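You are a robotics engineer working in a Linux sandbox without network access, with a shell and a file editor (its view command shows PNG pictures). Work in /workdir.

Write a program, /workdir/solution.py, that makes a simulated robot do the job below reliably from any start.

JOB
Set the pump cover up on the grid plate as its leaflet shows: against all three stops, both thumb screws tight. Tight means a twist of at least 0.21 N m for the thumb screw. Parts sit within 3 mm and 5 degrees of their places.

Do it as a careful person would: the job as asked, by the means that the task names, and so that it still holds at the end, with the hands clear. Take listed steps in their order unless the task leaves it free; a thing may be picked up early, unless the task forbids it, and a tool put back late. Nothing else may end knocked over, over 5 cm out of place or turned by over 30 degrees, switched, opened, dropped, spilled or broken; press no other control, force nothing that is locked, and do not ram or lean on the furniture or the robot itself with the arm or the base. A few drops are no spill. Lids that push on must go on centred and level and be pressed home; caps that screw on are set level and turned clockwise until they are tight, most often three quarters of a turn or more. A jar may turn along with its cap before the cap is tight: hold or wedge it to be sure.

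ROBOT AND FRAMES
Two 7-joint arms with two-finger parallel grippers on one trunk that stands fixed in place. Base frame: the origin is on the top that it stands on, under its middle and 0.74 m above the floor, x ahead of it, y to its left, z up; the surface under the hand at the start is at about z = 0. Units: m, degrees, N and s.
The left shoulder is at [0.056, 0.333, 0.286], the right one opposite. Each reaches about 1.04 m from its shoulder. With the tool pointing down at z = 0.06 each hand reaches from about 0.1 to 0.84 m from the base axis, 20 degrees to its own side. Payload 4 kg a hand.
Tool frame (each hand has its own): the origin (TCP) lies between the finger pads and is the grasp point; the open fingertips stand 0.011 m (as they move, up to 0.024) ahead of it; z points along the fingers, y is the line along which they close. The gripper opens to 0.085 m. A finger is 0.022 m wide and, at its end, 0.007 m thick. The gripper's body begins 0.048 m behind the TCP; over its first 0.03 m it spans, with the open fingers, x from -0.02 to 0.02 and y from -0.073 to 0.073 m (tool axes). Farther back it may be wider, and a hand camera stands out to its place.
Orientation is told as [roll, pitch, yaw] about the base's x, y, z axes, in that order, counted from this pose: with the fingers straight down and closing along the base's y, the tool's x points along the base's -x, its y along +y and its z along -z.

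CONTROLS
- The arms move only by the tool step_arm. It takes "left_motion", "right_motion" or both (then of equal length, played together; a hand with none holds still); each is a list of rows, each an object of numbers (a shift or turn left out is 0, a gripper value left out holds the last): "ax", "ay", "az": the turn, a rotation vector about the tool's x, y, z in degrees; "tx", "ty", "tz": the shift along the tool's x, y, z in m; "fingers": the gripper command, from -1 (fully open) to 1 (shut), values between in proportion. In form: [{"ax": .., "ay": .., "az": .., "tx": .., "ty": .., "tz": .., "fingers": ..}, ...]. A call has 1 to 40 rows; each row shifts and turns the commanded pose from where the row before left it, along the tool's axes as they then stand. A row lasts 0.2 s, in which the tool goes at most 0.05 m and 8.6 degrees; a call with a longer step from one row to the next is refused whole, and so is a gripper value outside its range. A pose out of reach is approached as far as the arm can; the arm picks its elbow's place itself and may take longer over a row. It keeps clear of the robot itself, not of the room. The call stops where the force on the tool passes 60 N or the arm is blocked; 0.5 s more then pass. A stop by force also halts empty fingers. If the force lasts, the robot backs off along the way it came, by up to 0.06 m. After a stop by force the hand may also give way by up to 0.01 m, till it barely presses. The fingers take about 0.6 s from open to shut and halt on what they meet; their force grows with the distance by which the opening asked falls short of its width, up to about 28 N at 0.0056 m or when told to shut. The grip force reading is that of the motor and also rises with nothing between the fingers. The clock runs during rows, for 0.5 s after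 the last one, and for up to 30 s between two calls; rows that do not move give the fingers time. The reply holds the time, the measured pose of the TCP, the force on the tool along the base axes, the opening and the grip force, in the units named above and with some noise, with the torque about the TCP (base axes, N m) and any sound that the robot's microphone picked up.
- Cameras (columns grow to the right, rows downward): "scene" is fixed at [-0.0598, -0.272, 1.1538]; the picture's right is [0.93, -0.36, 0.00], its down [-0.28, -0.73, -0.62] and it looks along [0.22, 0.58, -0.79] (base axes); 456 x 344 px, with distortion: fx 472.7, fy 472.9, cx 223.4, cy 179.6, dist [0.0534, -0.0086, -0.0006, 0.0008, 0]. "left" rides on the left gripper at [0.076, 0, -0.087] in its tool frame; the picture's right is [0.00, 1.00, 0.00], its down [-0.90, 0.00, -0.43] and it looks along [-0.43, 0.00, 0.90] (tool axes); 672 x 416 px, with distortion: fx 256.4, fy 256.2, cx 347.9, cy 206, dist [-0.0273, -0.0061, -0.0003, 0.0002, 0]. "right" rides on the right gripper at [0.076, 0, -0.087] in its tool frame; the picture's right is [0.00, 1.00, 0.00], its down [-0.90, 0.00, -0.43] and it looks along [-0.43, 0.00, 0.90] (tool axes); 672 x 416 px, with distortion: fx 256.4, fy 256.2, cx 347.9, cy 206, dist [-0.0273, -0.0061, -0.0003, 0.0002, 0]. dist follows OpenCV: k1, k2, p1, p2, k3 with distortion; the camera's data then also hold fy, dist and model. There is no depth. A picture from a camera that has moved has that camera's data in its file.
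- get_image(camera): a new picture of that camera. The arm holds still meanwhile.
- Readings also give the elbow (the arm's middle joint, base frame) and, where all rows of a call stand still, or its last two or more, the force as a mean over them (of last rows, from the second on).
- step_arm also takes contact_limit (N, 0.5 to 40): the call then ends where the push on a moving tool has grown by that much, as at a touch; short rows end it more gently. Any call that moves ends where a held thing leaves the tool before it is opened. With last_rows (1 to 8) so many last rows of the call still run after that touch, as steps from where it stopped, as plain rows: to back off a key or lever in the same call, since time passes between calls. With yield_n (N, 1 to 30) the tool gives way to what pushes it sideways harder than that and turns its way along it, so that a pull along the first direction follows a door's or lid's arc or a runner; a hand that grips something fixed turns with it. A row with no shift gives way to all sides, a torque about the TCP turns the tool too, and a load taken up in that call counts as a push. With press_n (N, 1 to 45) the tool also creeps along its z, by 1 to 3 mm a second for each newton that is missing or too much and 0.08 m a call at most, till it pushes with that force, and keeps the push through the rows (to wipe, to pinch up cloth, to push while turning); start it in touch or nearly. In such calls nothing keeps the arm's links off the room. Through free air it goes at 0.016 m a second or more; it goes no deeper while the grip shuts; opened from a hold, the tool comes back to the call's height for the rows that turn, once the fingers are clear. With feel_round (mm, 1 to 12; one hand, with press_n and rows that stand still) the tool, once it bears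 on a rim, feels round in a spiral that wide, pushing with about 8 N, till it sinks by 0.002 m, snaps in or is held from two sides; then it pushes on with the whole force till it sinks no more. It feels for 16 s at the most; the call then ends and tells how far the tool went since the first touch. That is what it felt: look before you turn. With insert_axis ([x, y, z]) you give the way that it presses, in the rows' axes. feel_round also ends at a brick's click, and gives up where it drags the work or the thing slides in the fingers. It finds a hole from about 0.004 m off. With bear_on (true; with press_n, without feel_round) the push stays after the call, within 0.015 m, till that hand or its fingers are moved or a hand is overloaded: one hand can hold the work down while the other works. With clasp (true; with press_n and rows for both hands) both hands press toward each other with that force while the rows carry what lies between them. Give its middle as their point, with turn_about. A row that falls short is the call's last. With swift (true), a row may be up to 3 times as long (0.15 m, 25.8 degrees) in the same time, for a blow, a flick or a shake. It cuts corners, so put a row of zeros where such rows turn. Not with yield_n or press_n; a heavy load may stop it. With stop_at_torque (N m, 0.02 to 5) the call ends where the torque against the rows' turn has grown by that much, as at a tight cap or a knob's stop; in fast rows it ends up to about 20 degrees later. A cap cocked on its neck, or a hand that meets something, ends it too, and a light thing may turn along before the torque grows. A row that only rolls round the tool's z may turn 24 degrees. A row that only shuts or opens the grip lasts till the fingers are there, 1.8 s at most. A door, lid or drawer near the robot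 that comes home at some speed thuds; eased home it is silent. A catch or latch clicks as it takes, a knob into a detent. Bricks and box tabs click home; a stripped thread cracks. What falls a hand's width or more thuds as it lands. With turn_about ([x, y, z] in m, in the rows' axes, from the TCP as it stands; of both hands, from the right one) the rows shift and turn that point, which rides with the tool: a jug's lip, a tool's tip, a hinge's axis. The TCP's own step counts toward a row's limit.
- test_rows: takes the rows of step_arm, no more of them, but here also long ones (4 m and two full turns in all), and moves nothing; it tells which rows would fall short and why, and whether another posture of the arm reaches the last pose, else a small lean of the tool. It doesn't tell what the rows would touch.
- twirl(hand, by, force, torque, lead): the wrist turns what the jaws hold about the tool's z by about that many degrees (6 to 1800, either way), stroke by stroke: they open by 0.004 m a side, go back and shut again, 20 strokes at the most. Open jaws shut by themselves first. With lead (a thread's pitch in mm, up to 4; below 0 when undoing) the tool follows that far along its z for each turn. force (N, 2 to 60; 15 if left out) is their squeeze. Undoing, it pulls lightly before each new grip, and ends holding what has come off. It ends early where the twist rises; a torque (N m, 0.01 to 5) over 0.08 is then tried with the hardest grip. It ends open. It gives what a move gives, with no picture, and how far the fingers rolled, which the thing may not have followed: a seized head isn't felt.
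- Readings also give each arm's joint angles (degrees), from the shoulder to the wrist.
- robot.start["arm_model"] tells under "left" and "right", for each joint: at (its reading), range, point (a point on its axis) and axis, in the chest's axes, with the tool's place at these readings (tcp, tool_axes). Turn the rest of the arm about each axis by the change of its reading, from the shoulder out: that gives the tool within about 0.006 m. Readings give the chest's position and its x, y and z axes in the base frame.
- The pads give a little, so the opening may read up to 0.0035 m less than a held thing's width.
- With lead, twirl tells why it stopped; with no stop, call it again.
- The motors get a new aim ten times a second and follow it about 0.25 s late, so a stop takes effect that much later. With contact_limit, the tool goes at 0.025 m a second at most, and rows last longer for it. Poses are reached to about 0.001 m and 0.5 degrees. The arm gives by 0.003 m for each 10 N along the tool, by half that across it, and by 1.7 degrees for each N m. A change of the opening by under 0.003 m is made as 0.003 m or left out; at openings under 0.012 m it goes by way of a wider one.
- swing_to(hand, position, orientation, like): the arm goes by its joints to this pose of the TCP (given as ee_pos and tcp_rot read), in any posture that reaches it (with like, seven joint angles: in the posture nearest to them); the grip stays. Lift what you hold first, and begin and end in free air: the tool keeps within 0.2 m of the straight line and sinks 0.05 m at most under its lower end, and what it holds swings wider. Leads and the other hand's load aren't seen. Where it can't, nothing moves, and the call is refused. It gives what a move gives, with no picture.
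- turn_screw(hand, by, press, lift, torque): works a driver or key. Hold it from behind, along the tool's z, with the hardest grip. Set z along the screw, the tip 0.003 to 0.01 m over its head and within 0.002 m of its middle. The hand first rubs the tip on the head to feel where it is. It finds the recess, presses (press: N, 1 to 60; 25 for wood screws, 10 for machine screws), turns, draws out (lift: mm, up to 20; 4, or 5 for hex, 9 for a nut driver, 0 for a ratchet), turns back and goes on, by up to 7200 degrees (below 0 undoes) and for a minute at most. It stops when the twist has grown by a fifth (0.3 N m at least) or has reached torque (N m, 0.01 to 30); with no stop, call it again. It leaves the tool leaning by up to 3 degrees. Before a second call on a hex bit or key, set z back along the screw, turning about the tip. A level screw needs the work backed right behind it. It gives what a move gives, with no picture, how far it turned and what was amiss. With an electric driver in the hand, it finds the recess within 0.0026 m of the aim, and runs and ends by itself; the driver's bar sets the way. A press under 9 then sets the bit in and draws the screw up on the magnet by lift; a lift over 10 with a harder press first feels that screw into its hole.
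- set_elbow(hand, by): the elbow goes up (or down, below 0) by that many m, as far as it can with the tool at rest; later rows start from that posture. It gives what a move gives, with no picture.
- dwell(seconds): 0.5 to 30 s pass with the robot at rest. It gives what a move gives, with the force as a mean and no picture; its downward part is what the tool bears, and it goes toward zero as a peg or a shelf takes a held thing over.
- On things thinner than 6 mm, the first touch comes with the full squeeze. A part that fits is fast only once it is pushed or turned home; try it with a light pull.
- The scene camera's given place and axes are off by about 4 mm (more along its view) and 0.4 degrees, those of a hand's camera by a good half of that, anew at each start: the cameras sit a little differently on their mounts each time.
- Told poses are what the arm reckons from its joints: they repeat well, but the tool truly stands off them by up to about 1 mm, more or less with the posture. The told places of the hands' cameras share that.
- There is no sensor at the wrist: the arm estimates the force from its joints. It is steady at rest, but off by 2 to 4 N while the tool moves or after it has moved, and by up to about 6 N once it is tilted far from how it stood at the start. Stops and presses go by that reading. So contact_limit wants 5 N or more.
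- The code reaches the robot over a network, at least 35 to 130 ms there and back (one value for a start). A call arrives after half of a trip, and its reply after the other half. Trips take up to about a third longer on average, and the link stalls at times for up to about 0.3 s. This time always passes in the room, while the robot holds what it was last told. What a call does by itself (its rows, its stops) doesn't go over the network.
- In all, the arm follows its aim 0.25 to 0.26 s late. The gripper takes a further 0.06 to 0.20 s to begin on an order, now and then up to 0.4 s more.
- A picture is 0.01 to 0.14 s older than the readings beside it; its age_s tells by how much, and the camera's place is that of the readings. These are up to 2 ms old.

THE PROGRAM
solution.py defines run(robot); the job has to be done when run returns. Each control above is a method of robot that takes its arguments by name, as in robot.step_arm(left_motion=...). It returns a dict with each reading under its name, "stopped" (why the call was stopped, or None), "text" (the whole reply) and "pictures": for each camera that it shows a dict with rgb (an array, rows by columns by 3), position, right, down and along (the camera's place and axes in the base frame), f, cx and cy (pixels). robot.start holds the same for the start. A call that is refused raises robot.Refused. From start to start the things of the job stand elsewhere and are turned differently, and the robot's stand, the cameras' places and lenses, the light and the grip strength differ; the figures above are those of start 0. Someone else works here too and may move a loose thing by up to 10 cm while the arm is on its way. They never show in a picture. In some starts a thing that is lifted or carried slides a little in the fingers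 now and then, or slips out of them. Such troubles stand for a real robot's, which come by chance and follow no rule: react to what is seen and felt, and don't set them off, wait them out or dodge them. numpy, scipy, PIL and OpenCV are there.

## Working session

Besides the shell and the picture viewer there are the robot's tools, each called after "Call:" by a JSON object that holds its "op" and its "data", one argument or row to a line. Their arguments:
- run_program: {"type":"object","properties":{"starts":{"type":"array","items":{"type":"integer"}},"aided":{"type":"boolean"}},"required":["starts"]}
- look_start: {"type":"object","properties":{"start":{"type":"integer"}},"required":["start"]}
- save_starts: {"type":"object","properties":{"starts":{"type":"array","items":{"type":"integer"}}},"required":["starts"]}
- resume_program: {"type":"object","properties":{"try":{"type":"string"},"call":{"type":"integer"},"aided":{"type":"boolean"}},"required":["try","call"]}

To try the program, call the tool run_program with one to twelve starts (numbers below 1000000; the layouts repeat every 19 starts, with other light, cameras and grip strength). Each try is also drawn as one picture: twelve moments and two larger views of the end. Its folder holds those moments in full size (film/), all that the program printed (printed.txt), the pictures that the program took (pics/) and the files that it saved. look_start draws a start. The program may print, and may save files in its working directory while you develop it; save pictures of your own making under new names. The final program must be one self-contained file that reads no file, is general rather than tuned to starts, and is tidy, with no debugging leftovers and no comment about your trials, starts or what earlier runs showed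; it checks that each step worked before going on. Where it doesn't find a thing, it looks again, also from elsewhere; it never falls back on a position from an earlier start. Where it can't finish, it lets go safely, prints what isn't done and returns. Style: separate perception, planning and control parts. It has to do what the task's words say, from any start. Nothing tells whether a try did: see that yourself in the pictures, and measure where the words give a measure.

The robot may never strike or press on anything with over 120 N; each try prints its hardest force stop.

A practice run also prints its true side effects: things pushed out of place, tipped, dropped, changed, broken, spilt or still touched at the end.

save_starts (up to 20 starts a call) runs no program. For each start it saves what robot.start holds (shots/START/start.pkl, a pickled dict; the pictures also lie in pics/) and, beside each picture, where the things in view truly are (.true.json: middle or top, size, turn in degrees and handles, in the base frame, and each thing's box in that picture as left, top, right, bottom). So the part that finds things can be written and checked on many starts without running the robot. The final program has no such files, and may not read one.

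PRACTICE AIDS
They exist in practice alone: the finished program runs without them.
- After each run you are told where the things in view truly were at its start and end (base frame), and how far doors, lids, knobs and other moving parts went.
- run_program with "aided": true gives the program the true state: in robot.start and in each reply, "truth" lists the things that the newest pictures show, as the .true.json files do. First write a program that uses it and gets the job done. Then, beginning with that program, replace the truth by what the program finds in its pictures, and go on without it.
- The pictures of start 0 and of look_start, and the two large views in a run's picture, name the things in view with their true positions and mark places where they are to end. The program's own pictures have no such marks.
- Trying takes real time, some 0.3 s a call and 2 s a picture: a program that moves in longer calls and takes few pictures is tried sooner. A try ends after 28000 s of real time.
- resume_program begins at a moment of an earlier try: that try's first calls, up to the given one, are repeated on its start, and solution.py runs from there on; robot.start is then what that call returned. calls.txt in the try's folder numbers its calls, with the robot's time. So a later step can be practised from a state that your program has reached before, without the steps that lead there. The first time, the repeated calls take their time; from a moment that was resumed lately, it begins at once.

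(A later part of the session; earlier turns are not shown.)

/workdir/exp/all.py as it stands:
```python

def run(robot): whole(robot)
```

```bash
cd /workdir && cat src/22_parts.py
```

```text
# ======================================================================================
# Perception: fitting a part's shape to pictures
# ======================================================================================

@dataclass
class Outline:
    """Points on the edges that a part shows in a view, with the normals that lead off it. At an
    edge of a glossy flank, the flank's width in pixels is given; elsewhere that is infinite."""
    points: np.ndarray
    pixels: np.ndarray
    normals: np.ndarray
    bare: np.ndarray
    flank: np.ndarray
    shown: float


def trace(corners, pixels, spacing):
    """Evenly spaced points round a convex figure: their places, pixels and outward normals."""
    order = cv2.convexHull(pixels.astype(np.float32), returnPoints=False)[:, 0]
    corners, pixels = corners[order], pixels[order]
    steps = np.roll(pixels, -1, 0) - pixels
    lengths = np.maximum(np.linalg.norm(steps, axis=1), 1e-6)
    normals = steps[:, ::-1] * [1, -1] / lengths[:, None]
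    ends = np.cumsum(lengths)
    at = np.arange(0, ends[-1], max(spacing, ends[-1] / 150))
    i = np.searchsorted(ends, at)
    share = (1 - (ends[i] - at) / lengths[i])[:, None]
    points = corners[i] + share * (np.roll(corners, -1, 0) - corners)[i]
    return points, pixels[i] + share * steps[i], normals[i], (normals, (normals * pixels).sum(1))


def beyond(figure, pixels):
    """How far pixels lie outside a traced figure."""
    sides, limits = figure[-1]
    return (pixels @ sides.T - limits).max(1)


def near_end(kind, piece, pose, view):
    """The end of a round piece that faces a view from about along its axis, or else None. In such
    a view its flank mirrors what is round it, and shows little of its paint."""
    facing = unit(view.pose.p - pose(piece.mean(0))) @ pose.axis
    if kind.flat or abs(facing) < 0.85:
        return None
    heights = piece[:, 2] * np.sign(facing)
    return piece[heights > heights.max() - 0.0065]


def outline(kind, pose, view, with_bare=False, spacing=2.0):
    def traced(piece, spacing=spacing):
        return trace(pose(piece), view.pixels(pose(piece)), spacing)

    figures, rows = [traced(piece) for piece in kind.pieces], []
    depths = [np.linalg.norm(pose(piece.mean(0)) - view.pose.p) for piece in kind.pieces]
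    for i, piece in enumerate(kind.pieces if with_bare else kind.painted):
        points, pixels, normals, _ = figures[i]
        bare, flank = i >= len(kind.painted), np.full(len(points), np.inf)
        end = None if bare else near_end(kind, piece, pose, view)
        if end is not None:
            width = beyond(traced(end), pixels)
            flank[width > 1.0] = width[width > 1.0]
        keep = flank > 2.5
        for j, figure in enumerate(figures):
            if j != i and (bare or j < len(kind.painted) or depths[j] < depths[i]):
                keep &= beyond(figure, pixels) > 1.0
        rows.append((points[keep], pixels[keep], normals[keep], np.full(keep.sum(), bare), flank[keep]))
    if unit(view.pose.p - pose.p) @ pose.axis > 0.45:
        for x, y, z, radius in kind.holes:
            points, pixels, normals, _ = traced(lathe((z, radius), at=(x, y), sides=24), spacing / 2)
            rows.append((points, pixels, -normals, np.zeros(len(points), bool), np.full(len(points), np.inf)))
    columns = [np.concatenate(column) for column in zip(*rows)]
    keep = sample(view.free, columns[1]) > 0
    return Outline(*(column[keep] for column in columns), keep.mean() if len(keep) else 0.0)


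def find_edges(view, paint, line, reach):
    """How far along each normal the part's edge is seen, in pixels, and how plainly."""
    ticks = np.arange(-reach - 2, reach + 2.1, 0.5)
    probes = line.pixels[:, None] + ticks[:, None] * line.normals[:, None]
    painted = sample(view.paints[paint], probes) / 255.0
    colours = sample(view.rgb, probes).astype(np.float32)
    falls = painted[:, 1:-7] - painted[:, 7:-1]
    changes = np.linalg.norm(colours[:, 2:-6] - colours[:, 6:-2], axis=-1)
    plain, flank = changes / (changes + 35), line.flank[:, None]
    strength = np.where(line.bare[:, None], plain, np.maximum(falls, 0.85 * plain * np.isfinite(flank)))
    strength *= ticks[4:-4] > 1.9 - flank
    best = (strength * (1 - 0.4 * (ticks[4:-4] / (reach + 0.5)) ** 2)).argmax(1)
    rows = np.arange(len(best))
    across = colours[rows[:, None], best[:, None] + np.arange(9)] ** 2.2
    span = across[:, :1] - across[:, -1:]
    inside = np.clip(((across - across[:, -1:]) * span).sum(-1) / ((span ** 2).sum(-1) + 1), 0, 1)
    offsets = ticks[best + 4] + np.where(line.bare, 0, np.clip(0.5 * inside.sum(1) - 2.25, -1, 1))
    return offsets, np.clip(strength[rows, best], 0, 1)


LOOSE = np.array([0.01, 0.01, 0.01, 0.4, 0.4, 0.4])
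ON_BENCH = np.array([0.01, 0.01, 0.0005, 1e-4, 1e-4, 0.2])
HELD_FAST = np.array([0.0008, 0.0003, 0.0005, 0.005, 0.01, 0.01])
SLIDING = np.array([0.0002, 0.0003, 0.003, 0.003, 0.003, 0.003])
SWINGING = np.array([0.002, 0.0003, 0.003, 0.005, 0.05, 0.01])
SET_DOWN = np.array([0.002, 0.002, 0.001, 0.02, 0.02, 0.05])
COARSE, FINE = (9, 6, 4, 2.5), (3, 2, 1.5)


def fit(kind, pose, views, reaches, spread=LOOSE, frame=np.eye(3)):
    """The pose that lays the part's outline on the views. The spread tells how far it is
    expected to shift along and turn about the frame's axes."""
    turn = np.kron(np.eye(2), frame)
    prior = turn @ np.diag(1 / np.asarray(spread) ** 2) @ turn.T
    moved = np.zeros(6)
    for reach in reaches:
        pivot, rows = pose(kind.middle), []
        for view in views:
            line = outline(kind, pose, view, with_bare=reach < 2.5)
            if len(line.points) > 5:
                offsets, strength = find_edges(view, kind.paint, line, reach)
                local = view.pose.inverse()(line.points)
                slant = -(line.normals * local[:, :2]).sum(1) / local[:, 2]
                pull = np.column_stack([line.normals, slant]) @ view.pose.R.T * view.lens.focal[0] / local[:, 2:]
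                weight = ramp(strength, 0.25, 0.7) * np.where(line.bare, 0.5, 1) * 100 / (40 + len(offsets))
                rows.append((np.hstack([pull, np.cross(line.points - pivot, pull)]), offsets, weight))
        if not rows:
            break
        J, offsets, weight = (np.concatenate(column) for column in zip(*rows))
        step = np.zeros(6)
        for width in (reach, reach / 2, reach / 3):
            trust = weight / (1 + ((offsets - J @ step) / width) ** 2) ** 2
            step = np.linalg.solve((J.T * trust) @ J + prior, (J.T * trust) @ offsets - prior @ moved)
        moved += step
        turned = rotation(step[3:]) @ pose.R
        pose = Pose(pivot + step[:3] - turned @ kind.middle, turned)
    return pose


def support(kind, pose, view, reach=1.0, bare=False):
    """The share of the painted or bare outline that a view bears out, or None if little shows."""
    line = outline(kind, pose, view, with_bare=bare)
    if line.shown < 0.4 or (line.bare == bare).sum() < 4:
        return None
    offsets, strength = find_edges(view, kind.paint, line, reach)
    return float((ramp(strength, 0.2, 0.6) * (np.abs(offsets) < reach + 0.5))[line.bare == bare].mean())


def likeness(kind, pose, view):
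    """The area over which a view's paints suit the part, less that where they don't: in square
    metres, and as a share of the part's painted area."""
    height = pose.inverse()(view.pose.p)[2]
    shapes = [(piece, 2) for piece in kind.bare]
    for piece in kind.painted:
        end = near_end(kind, piece, pose, view)
        shapes += [(piece, 1)] if end is None else [(piece, 4), (end, 1)]
    shapes.sort(key=lambda shape: -abs(shape[0][:, 2].mean() - height))
    shapes += [(lathe((z, r), at=(x, y), sides=12), 3) for x, y, z, r in kind.holes]
    figures = [view.pixels(pose(piece)) for piece, _ in shapes]
    spread = np.concatenate(figures)
    low, high = (np.clip(edge, 0, view.lens.shape[::-1]).astype(int) for edge in (spread.min(0), spread.max(0) + 2))
    if (high <= low).any():
        return 0.0, 0.0
    window = np.s_[low[1]:high[1], low[0]:high[0]]
    canvas = np.zeros_like(view.free[window])
    for figure, (_, value) in zip(figures, shapes):
        cv2.fillConvexPoly(canvas, cv2.convexHull(((figure - low) * 8).astype(np.int32)), value, shift=3)
    canvas *= view.free[window]
    paint, bench = view.paints[kind.paint][window] / 255, view.paints["bench"][window] / 255
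    canvas[(canvas == 4) & (paint > 0.5)] = 1
    core = cv2.erode((canvas == 1).astype(np.uint8), np.ones((3, 3), np.uint8), borderValue=0) > 0
    area = ((2 * paint - 1)[core].sum() + (0.4 - 1.4 * paint - 0.8 * bench)[canvas == 2].sum()
            + 2 * (1 - 2 * paint)[canvas == 3].sum())
    return area / view.scale(pose(kind.middle)) ** 2, min(area / (core.sum() + 5), 1.2)


def most_of(values):
    """The mean of the better two thirds, which allows for some views being blocked."""
    values = sorted(value for value in values if value is not None)
    return float(np.mean(values[len(values) // 3:])) if values else 0.0


def agreement(kind, pose, views, **options):
    return most_of(support(kind, pose, view, **options) for view in views)


def filling(kind, pose, views):
    return most_of(likeness(kind, pose, view)[1] for view in views)


def around(point, span=0.03):
    return point + [(span, 0, 0), (-span, 0, 0), (0, span, 0), (0, -span, 0), (0, 0, 0.03)]


def best_views(views, point, count):
    """Views that show a point from near by and from different sides."""
    worth = {view: view.sees(around(point)).mean() ** 3 * ramp(unit(view.pose.p - point)[2], 0.2, 0.5)
             / np.linalg.norm(view.pose.p - point) for view in views if view.sees(point)}
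    chosen = []
    while worth and len(chosen) < count:
        chosen.append(max(worth, key=worth.get))
        del worth[chosen[-1]]
        for view in worth:
            worth[view] *= 0.4 + 0.6 * ramp(angle_between(view.pose.p - point, chosen[-1].pose.p - point), 0, 0.6)
    return chosen


def centred(kind, point, R):
    return Pose(point - R @ kind.middle, R)


def tilt_of(pose):
    return float(np.degrees(angle_between(pose.axis, UP)))


def resting_tilts(kind):
    """The tilts at which a part rests on a level face, each with how far a fit may be off it."""
    if kind.flat:
        return [(0.0, 7)] + [(90.0, 7)] * (kind is STRAP)
    return [(0.0, 6), (kind.lying, 4)] + [(180.0, 6)] * (kind is not POST)


def oddness(kind, pose):
    """How unlikely it is for a part to be at rest in this pose."""
    tilt, lowest = tilt_of(pose), pose(kind.corners)[:, 2].min()
    if tilt < 12 and not kind.flat:
        astray = max(-lowest, lowest - 0.024, 0)
    else:
        astray = min(abs(lowest - level) + 0.002 * (level > 0) for level in (0, PLATE_TOP, .02, .024, .036, .044))
    leaning = tilt > 0.5 if kind.flat else all(abs(tilt - resting) > 0.5 for resting, _ in resting_tilts(kind))
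    teetering = not kind.flat and min(tilt, 180 - tilt) < 25
    return leaning * (0.12 + 0.1 * teetering) + max(astray - 0.0015, 0) / 0.025


def merit(kind, pose, views):
    """How well a pose explains the views."""
    worth = 0.6 * agreement(kind, pose, views) + 0.4 * filling(kind, pose, views) - oddness(kind, pose)
    if kind.bare and tilt_of(pose) > 45:
        worth += (0.6 if kind is SCREW else 0.2) * (agreement(kind, pose, views, bare=True) - 0.6)
    return worth


def level_across(pose):
    return unit(np.cross(UP, pose.axis) + [1e-9, 0, 0])


def tilted(kind, pose, tilt):
    return centred(kind, pose(kind.middle), rotation(level_across(pose) * np.radians(tilt - tilt_of(pose))) @ pose.R)


def fit_resting(kind, pose, views, tilt, reaches):
    """The best pose at a given tilt."""
    across = level_across(pose)
    frame = np.column_stack([across, np.cross(UP, across), UP])
    turns = [1e-4, 0.3 if kind is TOWER and 45 < tilt < 135 else 1e-4, 0.4]
    return fit(kind, tilted(kind, pose, tilt), views, reaches, [.01, .01, .01, *turns], frame)


def refine(kind, pose, views, reaches=FINE):
    """The best pose near a rough one; it is level where the part seems to rest on something level."""
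    if kind is TOWER:
        pose = max((fit(kind, Pose(pose.p, pose.R @ turn_about(2, spin)), views, reaches)
                    for spin in np.radians([0, 20, 40])), key=lambda spun: agreement(kind, spun, views))
    starts = [pose]
    if kind is SCREW and 45 < tilt_of(pose) < 135:
        starts += [tilted(kind, pose, tilt_of(pose) + change) for change in (-18, -9, 9, 18)]
    free = max((fit(kind, start, views, reaches) for start in starts), key=lambda p: merit(kind, p, views))
    tilt, leeway = min(resting_tilts(kind), key=lambda pair: abs(pair[0] - tilt_of(free)))
    fits = [fit_resting(kind, start, views, tilt, FINE) for start in (free, pose)]
    fits += [free] * (abs(tilt_of(free) - tilt) > leeway / 2)
    return max(fits, key=lambda candidate: merit(kind, candidate, views))


def right_way_round(kind, pose, views):
    """Of a part whose paint looks alike from both ends, the pose that the rest of it bears out."""
    if kind not in (REST, STOP, POST, STRAP):
        return pose
    swapped = centred(kind, pose(kind.middle), pose.R @ turn_about(2 if kind.flat else 1, np.pi))
    return max(pose, refine(kind, swapped, views), key=lambda candidate: merit(kind, candidate, views))


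# ======================================================================================
# Perception: finding the parts
# ======================================================================================

BENCH_LOW, BENCH_HIGH = np.array([LEFT_WALL, FRONT_EDGE, -PLATE_TOP]), np.array([TAPE + 0.1, BACK_WALL, 0.08])
SURE = 0.5


class Votes:
    """For the cells of a box over the bench, which share of the views show each paint there."""
    CELL = 0.004

    def __init__(self, views, plate, low=BENCH_LOW, high=BENCH_HIGH):
        low, high = np.maximum(low, BENCH_LOW), np.minimum(high, BENCH_HIGH)
        ticks = [np.arange(a + self.CELL / 2, b, self.CELL) for a, b in zip(low, high)]
        self.plate, self.cells = plate, plate(np.stack(np.meshgrid(*ticks, indexing="ij"), -1))
        flat = self.cells.reshape(-1, 3)
        counts = np.zeros((len(PAINTS), len(flat)), np.uint8)
        open_air = np.flatnonzero(room_heights(plate, flat) < flat[:, 2] + 0.025)
        for view in views:
            near = open_air[((flat[open_air] - view.pose.p) ** 2).sum(1) < 0.6 ** 2]
            near = near[~behind_leaflet(plate, flat[near], view.pose.p)]
            counts[sample(view.labels, view.pixels(flat[near]), cv2.INTER_NEAREST), near] += 1
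        self.counts = counts.reshape((-1,) + self.cells.shape[:3])
        self.seen = self.counts[1:].sum(0, dtype=np.uint8)

    def share(self, paint):
        count = self.counts[PAINTS.index(paint)].astype(np.float32)
        return (count >= 2) * count / (self.seen + np.float32(0.5))

    def blobs(self, kind):
        """Places where a part of this kind may be, the likeliest first. The cover shows by its bore."""
        solid = ramp(self.share("black" if kind is COVER else kind.paint), 0.3, 0.85)
        dense = ndimage.gaussian_filter(solid, 1.5, mode="constant")
        dense -= 1.5 * ndimage.uniform_filter(solid, (17, 17, 3))
        if kind is COVER:
            dense *= ramp(ndimage.uniform_filter(self.share("grey")[..., :2].mean(-1), 17), 0.2, 0.5)[..., None]
        span = 9 if kind is STRAP else 5
        for _ in range(24 if kind is TOWER else 8):
            peak = np.unravel_index(dense.argmax(), dense.shape)
            if dense[peak] < 0.05:
                return
            box = tuple(slice(max(i - span, 0), i + span + 1) for i in peak)
            yield np.average(self.cells[box].reshape(-1, 3), 0, solid[box].ravel() ** 2 + 1e-9)
            apart = np.linalg.norm((self.cells[box[:2]] - self.cells[peak])[..., :2], axis=-1)
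            dense[box[:2]] *= apart > span * self.CELL


def guesses(kind, point):
    """Rough poses for a part whose paint was seen round a point."""
    if kind is COVER:
        base = 0.0 if point[2] < 0.045 else point[2] - 0.03
        return [level_pose(*point[:2], base, yaw) for yaw in np.radians(range(0, 360, 12))]
    if kind is STRAP:
        yaws = turn_about(2, np.radians(range(0, 180, 15)))
        tips = [turn_about(axis, np.radians(tip)) for axis, tip in ((0, 90), (0, 45), (0, -45), (1, 25), (1, -25))]
        return ([centred(kind, point + along * R[:, 0], R) for R in yaws for along in (-0.012, 0, 0.012)]
                + [centred(kind, point, R @ tip) for R in yaws for tip in tips])
    ends = 180 if kind in (REST, STOP, POST) else 360
    tilts = [kind.lying] + [45, 130] * (kind in (SCREW, TOWER))
    turns = [turn_about(2, yaw) @ turn_about(1, tilt) for yaw in np.radians(range(0, ends, 30)) for tilt in np.radians(tilts)]
    bulk = np.array([0, 0, 0.067]) if kind is TOWER else kind.middle
    return [Pose(point - R @ bulk, R) for R in [np.eye(3), *turns] + [turn_about(1, np.pi)] * (kind is not POST)]


def buried(kind, pose, blocks):
    """The share of a part that a pose would put inside the plate or a holder, other than in a hole."""
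    if tilt_of(pose) < 15 and not kind.flat:
        return 0.0
    return sum(block.covers(pose(kind.some_skin(200)), -0.002).mean() for block in blocks)


def grounded(kind, pose):
    """A part that lies about as low as the bench is laid exactly on it."""
    lowest = pose(kind.corners)[:, 2].min()
    return pose.shifted(-lowest * UP) if abs(lowest) < 0.0035 and (kind.flat or tilt_of(pose) > 45) else pose


def identify(kind, point, views, blocks, expected=()):
    """The best pose for a part of this kind near a point, and how well it explains the views."""
    def worth(pose):
        return merit(kind, pose, views) - 3 * buried(kind, pose, blocks)

    views = best_views(views, point, 4)
    if len(views) < 2:
        return None, 0.0
    rough = sorted((pose for pose in guesses(kind, point) if buried(kind, pose, blocks) < 0.15 or kind.flat),
                   key=lambda pose: -most_of(likeness(kind, pose, view)[0] for view in views))
    if filling(kind, rough[0], views) < 0.05:
        return None, 0.0
    tilts = [round(tilt_of(pose)) for pose in rough]
    rough = [pose for i, pose in enumerate(rough) if tilts[:i].count(tilts[i]) < 3]
    poses = [fit_resting(kind, pose, views, tilt_of(pose), COARSE) for pose in rough]
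    poses = sorted((pose for pose in poses if agreement(kind, pose, views) > 0.35), key=worth)
    poses = poses[-2:] + [pose for pose in poses[:-2] if kind is STRAP and tilt_of(pose) < 1][-1:]
    poses = [right_way_round(kind, refine(kind, pose, views, COARSE[2:] + FINE[1:]), views)
             for pose in [*poses, *expected]]
    return max(((grounded(kind, pose), worth(pose)) for pose in poses), key=lambda pair: pair[1], default=(None, 0.0))


def find_parts(kind, votes, views, blocks, known):
    """The parts of a kind that the views show, apart from known ones, each with its merit."""
    taken, found = [part for part in known if part.kind is kind], []
    for point in votes.blobs(kind):
        if not any(part.covers(point, 0.003) for part in taken):
            in_sight = [view for view in views if not behind_leaflet(votes.plate, point, view.pose.p)]
            pose, sureness = identify(kind, point, in_sight, blocks)
            if sureness > SURE and not any(part.covers(pose(kind.middle), 0.002) for part in taken):
                taken.append(Part(kind, pose))
                found.append((sureness, taken[-1]))
    return found


def between_pads(kind, held):
    """A part's pose in the tool frame once the pads have centred it and laid it along themselves."""
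    if kind is STRAP:
        normal = held.R[:, np.abs(held.R[1]).argmax()]
        R = rotation(np.cross(normal, [0, np.sign(normal[1]), 0])) @ held.R
        return centred(kind, held(kind.middle) * [1, 0, 1], R)
    along = held.axis
    if abs(along[1]) > 0.7:
        return held
    R = rotation(np.cross(along, unit(along * [1, 0, 1]))) @ held.R
    nearest = held.p - along * (held.p @ along) if kind is not COVER else held.p
    return Pose(nearest * [1, 0, 1] + R @ held.R.T @ (held.p - nearest), R)


def in_hand(kind, held, view, downs):
    """A held part's pose in the tool frame, or None if the view does not show it there. One view
    can't tell depth, so the part is only taken to have slid in one of the ways that were down while
    it was carried. A flat part, whose outline tells more, may also have swung between the pads."""
    def fitted(shift, swing, spread, frame=np.eye(3)):
        start = view.tool * Pose(shift, turn_about(1, swing)) * held
        pose = fit(kind, start, [view], COARSE[2:] + FINE, spread, view.tool.R @ frame)
        moved = np.linalg.norm(pose(kind.middle) - (view.tool * held)(kind.middle))
        return (support(kind, pose, view) or 0.0) + 0.5 * likeness(kind, pose, view)[1] - 10 * moved - 0.1 * bool(swing), pose

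    view = view if kind is TOWER else view.with_free(np.ones_like(view.free))
    across = np.array([0.0, 1.0, 0.0])
    fits = [] if len(downs) else [fitted(np.zeros(3), 0.0, HELD_FAST)]
    for down in (unit(down * [1, 0, 1]) for down in downs):
        frame = np.column_stack([np.cross(across, down), across, down])
        fits += [fitted(by * down, 0.0, SLIDING, frame) for by in np.arange(0, 0.015, 0.0035)]
        if kind.flat and max(worth for worth, _ in fits) < 1.0:
            fits += [fitted(by * down, swing, SWINGING, frame)
                     for by in (0, 0.005) for swing in np.radians([-30, -18, -6, 6, 18, 30])]
    worth, pose = max(fits, key=lambda pair: pair[0])
    return view.tool.inverse() * pose if worth > 0.3 else None


def still_there(kind, pose, views):
    """The pose of a part that is thought to be about here, or None if the views don't bear that out."""
    spins = np.radians([0, -20, 20] if kind is TOWER else [0])
    fits = [fit(kind, Pose(pose.p, pose.R @ turn_about(2, spin)), views, COARSE[1:] + FINE + FINE[1:], SET_DOWN)
            for spin in spins]
    pose = max(fits, key=lambda fitted: agreement(kind, fitted, views))
    return pose if filling(kind, pose, views) + agreement(kind, pose, views) > 0.8 else None
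```

```bash
cd /workdir && cat src/26_bench.py && cat src/10_kit.py
```

```text
# ======================================================================================
# Perception: what is known of the bench
# ======================================================================================

def misfit(kind, pose, wanted):
    """How far a pose is from a wanted one: the shift of its middle, and its turn in degrees."""
    turn = angle_between(pose.axis, wanted.axis)
    if kind.facets:
        turn = max(turn, abs(wrap((wanted.inverse() * pose).yaw, 2 * np.pi / kind.facets)))
    return pose(kind.middle) - wanted(kind.middle), np.degrees(turn)


def bearing_on_stops(cover):
    """How far a cover, given in the plate's frame, presses each stop back. The stops have play in
    their holes: a little is needed to be sure of touching them, and much would make them lean."""
    return np.array([(cover(point) - point) @ way - gap for point, way, gap in STOP_CONTACTS])


def against_stops(cover, leeway=0.0):
    bearing = bearing_on_stops(cover)
    return bearing.min() > 0.00015 - leeway and bearing.max() < 0.0015 + leeway


class Bench:
    """The plate, and everything that has been seen on it and round it."""

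    def __init__(self, plate):
        self.plate = plate
        self.parts, self.holders = [], []
        self.clutter = Clutter(plate)

    @property
    def blocks(self):
        return [Part(PLATE, self.plate), *self.holders]

    def part_in(self, seat):
        """The part that sits in this seat, or None. A strap with its screw through it can't be far off."""
        pinned = seat.kind is STRAP and self.part_in(SCREW_SEATS[INSERTS.index(seat.hole)])
        play = 0.006 if pinned else seat.play
        low = -0.003 - SCREW_TRAVEL * (seat.kind is SCREW)
        for part in self.parts:
            if part.kind is seat.kind:
                shift, turn = misfit(part.kind, part.pose, self.plate * seat.pose)
                if np.linalg.norm(shift[:2]) < play and low < shift[2] < 0.003 and turn < 2 * play / MM:
                    return part
        return None

    def first_gap(self):
        """The first seat in the leaflet's order that is not filled, or None."""
        return next((seat for seat in LEAFLET if not self.part_in(seat)), None)

    def cover_on_rests(self):
        """The cover if it lies on its rests, near enough to its place to be slid there; else None."""
        for part in self.parts:
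            if part.kind is COVER:
                shift, turn = misfit(COVER, part.pose, self.plate * COVER_SEAT.pose)
                if np.linalg.norm(shift) < 0.012 and abs(shift[2]) < 0.002 and turn < 12 and tilt_of(part.pose) < 3:
                    return part
        return None

    def screwed_down(self, seat):
        return self.plate.inverse()(self.part_in(seat).pose.p)[2] < 0.002 - SCREW_TRAVEL

    def movable(self):
        """All parts but those in the seats before the first gap."""
        done = list(itertools.takewhile(bool, map(self.part_in, LEAFLET)))
        return [part for part in self.parts if part not in done]

    def loose(self):
        seated = [self.part_in(seat) for seat in LEAFLET]
        return [part for part in self.parts if part not in seated]

    def missing(self):
        """How many of each kind have not been found."""
        short = {kind: count - sum(part.kind is kind for part in self.parts) for kind, count in COUNTS.items()}
        return {kind: count for kind, count in short.items() if count > 0}

    def search(self, views, votes):
        """Adds the likeliest of the missing parts. The things beyond the tape belong to another job."""
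        def doubt(pair):
            return 0.2 * (self.plate.inverse()(pair[1].middle)[0] > TAPE) - pair[0]

        for kind, count in self.missing().items():
            found = sorted(find_parts(kind, votes, views, self.blocks, self.parts), key=doubt)
            self.parts += [part for _, part in found[:count]]

    def search_near(self, views, point, reach=0.12):
        centre = self.plate.inverse()(point) * [1, 1, 0]
        self.search(views, Votes(views, self.plate, centre - reach, centre + reach))

    def take_stock(self, views):
        """Starts afresh from views of the whole bench, keeping only the parts that are in their seats."""
        loose = self.loose()
        self.parts = [part for part in self.parts if part not in loose]
        votes = Votes(views, self.plate)
        self.holders = find_holders(votes, views, self.plate)
        self.search(views, votes)
        self.clutter = Clutter(self.plate)
        for view in views:
            self.clutter.add(view, self.parts + self.holders)

    def shows(self, view, part):
        """Whether a view has a plain sight of where a part is thought to be."""
        points = part.pose(part.kind.some_skin(24))
        if (view.sees(points) & ~behind_leaflet(self.plate, points, view.pose.p)).mean() < 0.9 or view.scale(part.middle) < 750:
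            return False
        lines = unit(view.pose.p - points) * np.arange(0.012, 0.15, 0.006)[:, None, None] + points
        others = [other for other in self.parts + self.holders
                  if other is not part and np.linalg.norm(other.middle - part.middle) < 0.2]
        hidden = np.any([other.covers(lines, 0.001).any(0) for other in others], 0)
        return np.mean(hidden) < 0.3 and unit(view.pose.p - part.middle)[2] > 0.6

    def review(self, views):
        """Forgets the loose parts that the views show to have gone, and returns them."""
        gone = []
        for part in self.loose():
            shares = [likeness(part.kind, part.pose, view)[1] for view in views if self.shows(view, part)]
            if shares and max(shares) < -0.4:
                gone.append(part)
        self.forget(*gone)
        return gone

    def remeasure(self, part, views):
        """Brings a seated part's pose up to date if enough of it shows, and forgets it if it has gone."""
        views = [view.facing(part, self.parts) for view in views]
        views = [view for view in views if support(part.kind, part.pose, view) is not None]
        if len(views) < 2:
            return
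        pose = still_there(part.kind, part.pose, views)
        worth = merit(part.kind, pose, views) if pose else 0.0
        if worth < 0.75:
            other, sureness = identify(part.kind, part.middle, views, self.blocks, [part.pose])
            pose = other if sureness > max(SURE, worth + 0.1) else pose
        if pose:
            part.pose = pose
        elif filling(part.kind, part.pose, views) < 0:
            self.forget(part)

    def forget(self, *parts):
        self.parts = [part for part in self.parts if part not in parts]

    def obstacles(self, without):
        """Points on everything but these parts."""
        things = [thing for thing in self.parts + self.blocks if thing not in without]
        strange = self.clutter.tops()[:, None] + flat_grid(*[np.array([-MM, 0, MM])] * 2, 0.0).reshape(-1, 3)
        return np.concatenate([thing.pose(thing.kind.skin) for thing in things] + [strange.reshape(-1, 3)])

# ======================================================================================
# The kit and its leaflet. Lengths are in metres, but shapes are given in millimetres.
# The plate's frame lies at its middle hole, on its top, with x to the right and y away from
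# the yellow stripe. A round part's frame lies at its lower tip, with z along it.
# ======================================================================================

MM = 0.001
PITCH = 0.030
PLATE_TOP = 0.016
GRID = [(u, v) for u in range(-3, 4) for v in range(-2, 3)]
INSERTS = [(-2, 0), (2, 0)]
HOLE_RADIUS = 0.004
PEG_LENGTH = 0.013


def hole_point(hole):
    return np.array([hole[0] * PITCH, hole[1] * PITCH, 0.0])


GRID_POINTS = np.array([hole_point(hole) for hole in GRID])


def lathe(*rings, at=(0, 0), sides=32):
    """The corners of a convex solid made of rings, each given as (height, radius)."""
    turn = np.arange(sides) * 2 * np.pi / sides
    return MM * np.concatenate([
        np.column_stack([at[0] + r * np.cos(turn), at[1] + r * np.sin(turn), np.full(sides, z)])
        for z, r in rings])


def slab(xs, ys, zs, rounding):
    """The corners of a block whose upright edges are rounded."""
    return np.concatenate([
        lathe((zs[0], rounding), (zs[1], rounding), at=(x, y), sides=12)
        for x in (xs[0] + rounding, xs[1] - rounding) for y in (ys[0] + rounding, ys[1] - rounding)])


@dataclass(frozen=True, eq=False)
class Kind:
    """One sort of part: its convex pieces in its own paint and in bare metal, and its holes."""
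    name: str
    paint: str
    painted: list
    bare: list = ()
    holes: list = ()        # (x, y, z, radius) of each mouth
    flat: bool = False      # lies on its face; all others are round
    lying: float = 90.0     # its tilt when it lies on the bench
    facets: int = 0         # turns about z that look the same; 0 for any

    @property
    def pieces(self):
        return [*self.painted, *self.bare]

    @cached_property
    def corners(self):
        return np.concatenate(self.pieces)

    @cached_property
    def middle(self):
        """The middle of its painted bulk."""
        hulls = [ConvexHull(piece) for piece in self.painted]
        return np.average([(h.min_bound + h.max_bound) / 2 for h in hulls], 0, [h.volume for h in hulls])

    @cached_property
    def planes(self):
        """For each piece, the planes of its faces."""
        return [np.unique(ConvexHull(piece).equations.round(6), axis=0) for piece in self.pieces]

    @cached_property
    def skin(self):
        """Points spread closely over its surface."""
        points = []
        for piece, planes in zip(self.pieces, self.planes):
            inner = piece.mean(0)
            rays = box_skin(piece.min(0), piece.max(0), 0.0014) - inner
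            reach = rays @ planes[:, :3].T / -(planes[:, 3] + planes[:, :3] @ inner)
            points.append(inner + rays / reach.max(1, keepdims=True))
        return np.concatenate(points)

    def some_skin(self, count):
        return self.skin[np.random.default_rng(0).permutation(len(self.skin))[:count]]


PEG = lathe((0, 3.1), (0.7, 3.7), (13, 3.7))
REST = Kind("rest", "blue", [lathe((13, 9.8), (32, 9.8), (33, 8.8))], [PEG])
STOP = Kind("stop", "red", [lathe((13, 7.9), (48.2, 7.9), (51, 5.1))], [PEG])
POST = Kind("heel post", "green", [lathe((13, 8.9), (40.3, 8.9), (41, 8.2))],
            [PEG, lathe((41, 3.7), (50.5, 3.7), (52, 2.4))])
TOWER = Kind("tower", "black", [lathe((13, 7.9), (17, 7.9)), lathe((17, 4.9), (55, 4.9)),
                                lathe((54.5, 8), (59.5, 15), (75, 15), (81, 8), sides=6)],
             [PEG], lying=84.0, facets=6)
SCREW = Kind("thumb screw", "gold", [lathe((46, 7.9), (57, 7.9)), lathe((57, 14), (68.2, 14), (69, 13.4))],
             [lathe((0, 2.8), (1, 3.6), (46, 3.8))], lying=80.0)
STRAP = Kind("strap", "orange", [slab((-31.8, 39.9), (-10, 10), (0, 11.8), 2)],
             holes=[(0, 0, 12, 4.5), (30, 0, 12, 4)], flat=True, facets=1)
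COVER = Kind("cover", "grey", [slab((-51, 51), (-41.6, 51.4), (0, 8.5), 7.5), lathe((8, 17), (34, 16.5)),
                               lathe((8, 9), (17, 9), at=(25.8, -28))],
             holes=[(0, 0, 33.6, 9.2), (25.8, -28, 17, 5)]
             + [(x, y, 8.5, 2.8) for x in (-43, 43) for y in (-33.75, 43.3)], flat=True, facets=1)
PLATE = Kind("plate", "grey", [slab((-110, 110), (-80, 80), (-16, 0), 4),
                               slab((-135, 135), (-12, 12), (-16, -8), 1)], flat=True, facets=1)
HOLDERS = [Kind("holder", "grey", [slab((-48, 48), (-85, 85), (0, top), 5)], flat=True, facets=2,
                holes=[(x, y, top, 4) for x in (-28, 28) for y in (-62, 0, 62)]) for top in (20, 24)]
COUNTS = {REST: 3, STOP: 3, POST: 2, COVER: 1, STRAP: 2, SCREW: 2, TOWER: 2}


@dataclass(eq=False)
class Part:
    kind: Kind
    pose: Pose

    @property
    def middle(self):
        return self.pose(self.kind.middle)

    @property
    def pieces(self):
        return [self.pose(piece) for piece in self.kind.pieces]

    def gaps(self, points):
        """About how far points lie from each piece; below zero, how deep in it."""
        local = self.pose.inverse()(points)
        return np.array([(local @ planes[:, :3].T + planes[:, 3]).max(-1) for planes in self.kind.planes])

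    def covers(self, points, gap):
        """Which points lie within about that gap of the part."""
        return self.gaps(points).min(0) < gap

    def lies_under(self, other, gap):
        """Whether the other part is in the way of lifting this one."""
        points = other.pose(other.kind.some_skin(300))
        points = points[np.linalg.norm((points - self.middle)[:, :2], axis=1) < 0.08]
        return bool(self.covers(points - np.arange(0.005, 0.09, 0.005)[:, None, None] * UP, gap).any())


@dataclass(frozen=True, eq=False)
class Seat:
    """Where a part belongs, in the plate's frame."""
    kind: Kind
    hole: tuple
    height: float = -PEG_LENGTH
    yaw: float = 0.0
    play: float = 0.004     # how far off a seated part may seem to be, with two degrees for each millimetre

    def __str__(self):
        return f"{self.kind.name} at hole {self.hole}"

    @property
    def pose(self):
        return level_pose(*hole_point(self.hole)[:2], self.height, self.yaw)


REST_TOP, POST_SHOULDER, SCREW_TRAVEL = 0.020, 0.028, 0.006
LEAFLET = ([Seat(REST, hole) for hole in ((-1, 1), (-1, -1), (1, 0))]
           + [Seat(STOP, hole) for hole in ((-2, 1), (-1, 2), (1, 2))]
           + [Seat(POST, hole) for hole in ((-3, 0), (3, 0))]
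           + [Seat(COVER, (0, 0), REST_TOP, play=0.003)]
           + [Seat(STRAP, hole, POST_SHOULDER, yaw, play=0.002) for hole, yaw in zip(INSERTS, (np.pi, 0.0))]
           + [Seat(SCREW, hole, 0.0) for hole in INSERTS]
           + [Seat(TOWER, hole) for hole in ((-3, 2), (3, 2))])
COVER_SEAT, = (seat for seat in LEAFLET if seat.kind is COVER)
SCREW_SEATS = [seat for seat in LEAFLET if seat.kind is SCREW]
# Where each stop meets the cover: the point on the cover, the way to the stop, and the gap
# that is left there between a cover and a stop that both stand exactly over their holes.
STOP_CONTACTS = [((-.0515, .03, 0), (-1, 0, 0), .0005), ((-.03, .0518, 0), (0, 1, 0), .0002),
                 ((.03, .0518, 0), (0, 1, 0), .0002)]
SPARE_HOLES = [(-3, -2), (3, -2), (-2, -2), (2, -2), (0, -2)]

# The work place, in the plate's frame: two walls, and a row of leaflets that lean back.
LEFT_WALL, BACK_WALL, FRONT_EDGE, TAPE = -0.38, 0.42, -0.39, 0.32
LEAFLET_FOOT, LEAFLET_LEFT, LEAFLET_TOP, LEAFLET_SLOPE = 0.222, -0.23, 0.27, np.radians(57.0)


def room_heights(plate, points):
    """How high the walls and the leaflets stand over points of the bench."""
    u, v, _ = np.moveaxis(plate.inverse()(points), -1, 0)
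    leaflet = np.clip((v - LEAFLET_FOOT) * np.tan(LEAFLET_SLOPE), 0, LEAFLET_TOP) * (u > LEAFLET_LEFT)
    return np.where((u < LEFT_WALL) | (v > BACK_WALL), np.inf, leaflet)


def wall_gaps(plate, points):
    """How far points are from the walls and the leaflets."""
    u, v, _ = np.moveaxis(plate.inverse()(points), -1, 0)
    z = points[..., 2]
    face = (LEAFLET_FOOT - v) * np.sin(LEAFLET_SLOPE) + z * np.cos(LEAFLET_SLOPE)
    beside = np.hypot(np.maximum(LEAFLET_LEFT - u, 0), np.maximum(face, 0))
    leaflet = np.maximum(np.where(beside > 0, beside, face), z - LEAFLET_TOP)
    return np.minimum(leaflet, np.minimum(u - LEFT_WALL, BACK_WALL - v))


def behind_leaflet(plate, points, places):
    """Which points are hidden by the leaflets from these places: their sight passes under the slope."""
    start, end = plate.inverse()(points), plate.inverse()(places)
    share = (LEAFLET_LEFT + 0.015 - start[..., :1]) / np.maximum(end[..., :1] - start[..., :1], 1e-6)
    _, v, z = np.moveaxis(start + np.clip(share, 0, 1) * (end - start), -1, 0)
    return (share[..., 0] < 1) & (z + PLATE_TOP < (v - LEAFLET_FOOT - 0.005) * np.tan(LEAFLET_SLOPE))
```

```bash
cd /workdir && cat rs.py dev.py exp/spies.py | head -150
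```

```text
# restore checkpoints offline, with the current code
import sys,types,os,time
src=''.join(open(f'/workdir/src/{f}').read() for f in sorted(os.listdir('/workdir/src')) if f.endswith('.py'))+open('/workdir/exp/spies.py').read()
m=types.ModuleType('<run_path>'); sys.modules['<run_path>']=m; G=m.__dict__; exec(compile(src,'/tmp/all.py','exec'),G); open('/tmp/all.py','w').write(src)
globals().update({k:v for k,v in G.items() if not k.startswith('__') and k!='run'})
np.set_printoptions(precision=4,suppress=True,linewidth=170)
_L={}
def log(run):
    if run not in _L: _L[run]=dev.load('/workdir/runs/'+run)
    return _L[run]
def first_call(run):
    import re
    return int(re.search(r'#(\d+) ',open(f'/workdir/runs/{run}/trace.txt').read()).group(1))
def calls(run): 
    L=[l for l in log(run)[1:] if isinstance(l[2],dict)]; n=first_call(run)
    return {n+i:l for i,l in enumerate(L)}
def job_at(run,n): return dev.restore(f'/workdir/runs/{run}/ck/{n}.gz',G,None)
def views(run,job,*ns):
    V={}
    for a in job.rig.arms: a.read(log(run)[0][2])
    for n,(name,kw,o) in calls(run).items():
        if n>max(ns): break
        for a in job.rig.arms: a.read(o)
        if n in ns and name=='get_image':
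            a=job.rig.arms[kw['camera']=='right']; v=View(a.camera,o['pictures'][a.side],a.pose,a.opening); v.arm=a; v.n=n; v.truth=o.get('truth'); V[n]=v
    return list(V.values())
def tile(ims,n,f='/workdir/v/a.png'):
    h=max(i.shape[0] for i in ims);w=max(i.shape[1] for i in ims)
    ims=[cv2.copyMakeBorder(i,0,h-i.shape[0],0,w-i.shape[1],0) for i in ims]
    ims=ims+[ims[0]*0]*(-len(ims)%n)
    cv2.imwrite(f,np.vstack([np.hstack(ims[i:i+n]) for i in range(0,len(ims),n)]))
def overlay(v,parts,centre=None,half=0.05,size=300,paint=None):
    centre=parts[0].middle if centre is None else centre
    c=v.pixels(centre);h=half*v.scale(centre);k=size/2/h
    M=np.array([[k,0,size/2-k*c[0]],[0,k,size/2-k*c[1]]])
    im=cv2.warpAffine(v.rgb[:,:,::-1] if paint is None else np.dstack([v.paints[paint]]*3),M,(size,size),flags=cv2.INTER_CUBIC)
    for part in parts:
        for p in outline(part.kind,part.pose,v.facing(part,parts),True).pixels: cv2.circle(im,tuple(int(round(x*8)) for x in M@[*p,1]),5,(255,0,255),-1,cv2.LINE_AA,3)
    cv2.putText(im,str(getattr(v,'n','')),(5,20),0,.6,(255,0,255),2)
    return im
import pickle, copy, glob, time as _time
import numpy as np
class Logged:
    def __init__(s, robot):
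        s.r=robot; s.Refused=robot.Refused; s.start=robot.start; s.f=open('log.pkl','wb'); s.n=0
        s.put('start',{},robot.start,True)
    def put(s,name,kw,o,keep=False):
        if isinstance(o,dict):
            o=dict(o)
            if not keep: o['pictures']={k:{a:b for a,b in v.items() if a!='rgb'} for k,v in o.get('pictures',{}).items()}
            if 'truth' in o: s.truth=o['truth']
        pickle.dump((name,kw,o),s.f); s.f.flush()
    def __getattr__(s,name):
        def f(**kw):
            try: o=getattr(s.r,name)(**kw)
            except s.Refused as e:
                s.put(name,kw,str(e)); raise
            s.n+=1
            s.put(name,kw,o); return o
        return f
def load(run,rgb=True):
    import cv2
    L=[];f=open(run+'/log.pkl','rb')
    while True:
        try: L.append(pickle.load(f))
        except EOFError: break
    files=[p for p in sorted(glob.glob(run+'/pics/*.png'),key=lambda p:int(p.split('/')[-1].split('_')[0]))]
    n=sum(len(o['pictures']) for _,_,o in L[1:] if isinstance(o,dict))
    files=files[len(files)-n:]
    for name,kw,o in L[1:]:
        if isinstance(o,dict):
            for k,v in o['pictures'].items():
                v['file']=files.pop(0); assert k in v['file']
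                if rgb: v['rgb']=cv2.imread(v['file'])[:,:,::-1].copy()
    return L
class Replay:
    class Refused(Exception): pass
    class End(BaseException): pass
    def __init__(s,run,stop=None):
        s.L=load(run); s.start=s.L[0][2]; s.n=0; s.stop=stop or len(s.L)-1
    def __getattr__(s,name):
        def f(**kw):
            if s.n>=s.stop: raise s.End('end of log')
            s.n+=1; n,k,o=s.L[s.n]
            if n!=name: raise s.End(f'diverged at {s.n}: {name} vs {n}')
            if isinstance(o,str): raise s.Refused(o)
            return o
        return f

# ---- tracing and checkpoints
import io,sys,os,functools,traceback
def trace(*a):
    with open('trace.txt','a') as f: print(*a,file=f)
def fmt(name,kw,o,last):
    if isinstance(o,str): return f'{name} REFUSED {o[:150]}'
    if name=='get_image': return 'img '+kw['camera']
    side='left' if 'left_motion' in kw or kw.get('hand')=='left' else 'right'
    rows=kw.get(side+'_motion',[]); opt={k:(np.round(v,2).tolist() if not isinstance(v,str) else v) for k,v in kw.items() if not k.endswith('motion') and k not in('position','orientation','like','hand')}
    d=np.array([[r.get(k,0) for k in('tx','ty','tz')] for r in rows]).sum(0)*1e3 if rows else ''
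    g=[round(r['fingers'],2) for r in rows if 'fingers' in r]
    r=lambda k,n,f=1: np.round(np.array(o[side+'_'+k])*f,n).tolist()
    return f"{name[:5]} {side[0]} t{o['time']:.0f} {len(rows) or ''} {np.round(d,1).tolist() if rows else ''} {g or ''} {opt or ''} -> {r('ee_pos',1,1e3)} {r('tcp_rot',1)} F{r('ft_force',0)} o{r('opening',1,1e3)}"+(f" STOP {o['stopped']}" if o['stopped'] else '')
class Traced(Logged):
    def put(s,name,kw,o,keep=False):
        Logged.put(s,name,kw,o,keep)
        if name!='start': trace(f'  #{s.n}',fmt(name,kw,o,None))
        if isinstance(o,dict) and name!='start' and ('leant' in o.get('text','') or 'thud' in o.get('text','') or 'crack' in o.get('text','')):
            import re; trace('NOTE',s.n,[x for x in o['text'].split('\n') if 'leant' in x or 'thud' in x or 'crack' in x])
        if isinstance(o,dict) and (name in('twirl','turn_screw') or 'feel_round' in kw or 'press_n' in kw): trace('     TEXT',o['text'].split('time:')[0][:500].replace('\n',' '),'|',o['text'][-250:].replace('\n',' '))
def dumps(obj,G,robot=None):
    ids={id(v):k for k,v in G.items() if type(v).__name__=='Kind' or isinstance(v,type) and v.__module__==G['__name__']}
    ids.update({id(v):('HOLDERS',i) for i,v in enumerate(G['HOLDERS'])}); ids.update({id(v):('LEAFLET',i) for i,v in enumerate(G['LEAFLET'])})
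    if robot is not None: ids[id(robot)]='@robot'
    class P(pickle.Pickler):
        def persistent_id(s,o): return ids.get(id(o))
    b=io.BytesIO(); P(b,protocol=2).dump(obj); return b.getvalue()
def loads(data,G,robot=None):
    class U(pickle.Unpickler):
        def persistent_load(s,k): return robot if k=='@robot' else G[k[0]][k[1]] if isinstance(k,tuple) else G[k]
    return U(io.BytesIO(data)).load()
def checkpoint(job,G,label):
    import gzip
    robot=job.rig.robot; os.makedirs('ck',exist_ok=True)
    for a in job.rig.arms: a.camera.masks={}
    with gzip.open(f'ck/{robot.n}.gz','wb',compresslevel=1) as f: f.write(dumps(job,G,robot))
    trace(f'== CK {robot.n} {label}')
def restore(path,G,robot=None):
    import gzip
    return loads(gzip.open(path).read(),G,robot)
def describe(m,b,G):
    lean=lambda st: np.degrees(G['angle_between'](st.tool.axis,[0,0,-1.]))*np.sign(st.tool.R[2,0]+1e-9)
    u=b.plate.inverse()(m.part.middle)
    return f"{m.arm.side[0]} {m.part.kind.name} ({u[0]:.3f},{u[1]:.3f}) T{G['tilt_of'](m.part.pose):.0f} -> {m.goal.seat.hole if m.goal.seat else 'bench'} w{m.width*1e3:.0f} lean {lean(m.pick):.0f}/{lean(m.place):.0f} gap {(m.pick.opening-m.width)*500:.1f}/{(m.place.opening-m.width)*500:.1f} cost {m.cost:.1f}"
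def spy(owner,name,after):
    get=owner.__getitem__ if isinstance(owner,dict) else lambda n:getattr(owner,n)
    f=get(name)
    @functools.wraps(f)
    def g(*a,**k):
        t=_time.process_time(); r=f(*a,**k); s=after(r,*a,**k)
        if s: trace(f'[{name} {_time.process_time()-t:.1f}s]',s)
        return r
    owner.__setitem__(name,g) if isinstance(owner,dict) else setattr(owner,name,g)

import sys; sys.path.insert(0,'/workdir'); import dev
G=globals()
def _d(a,b,k):
    c=np.zeros(3) if k.flat else k.middle
    return f"d{np.round((a(c)-b(c))*1e3,1).tolist()} r{np.round(np.degrees(rotation_vector(a.R@b.R.T)),1).tolist()}"
def _state(b):
    out=[]
```

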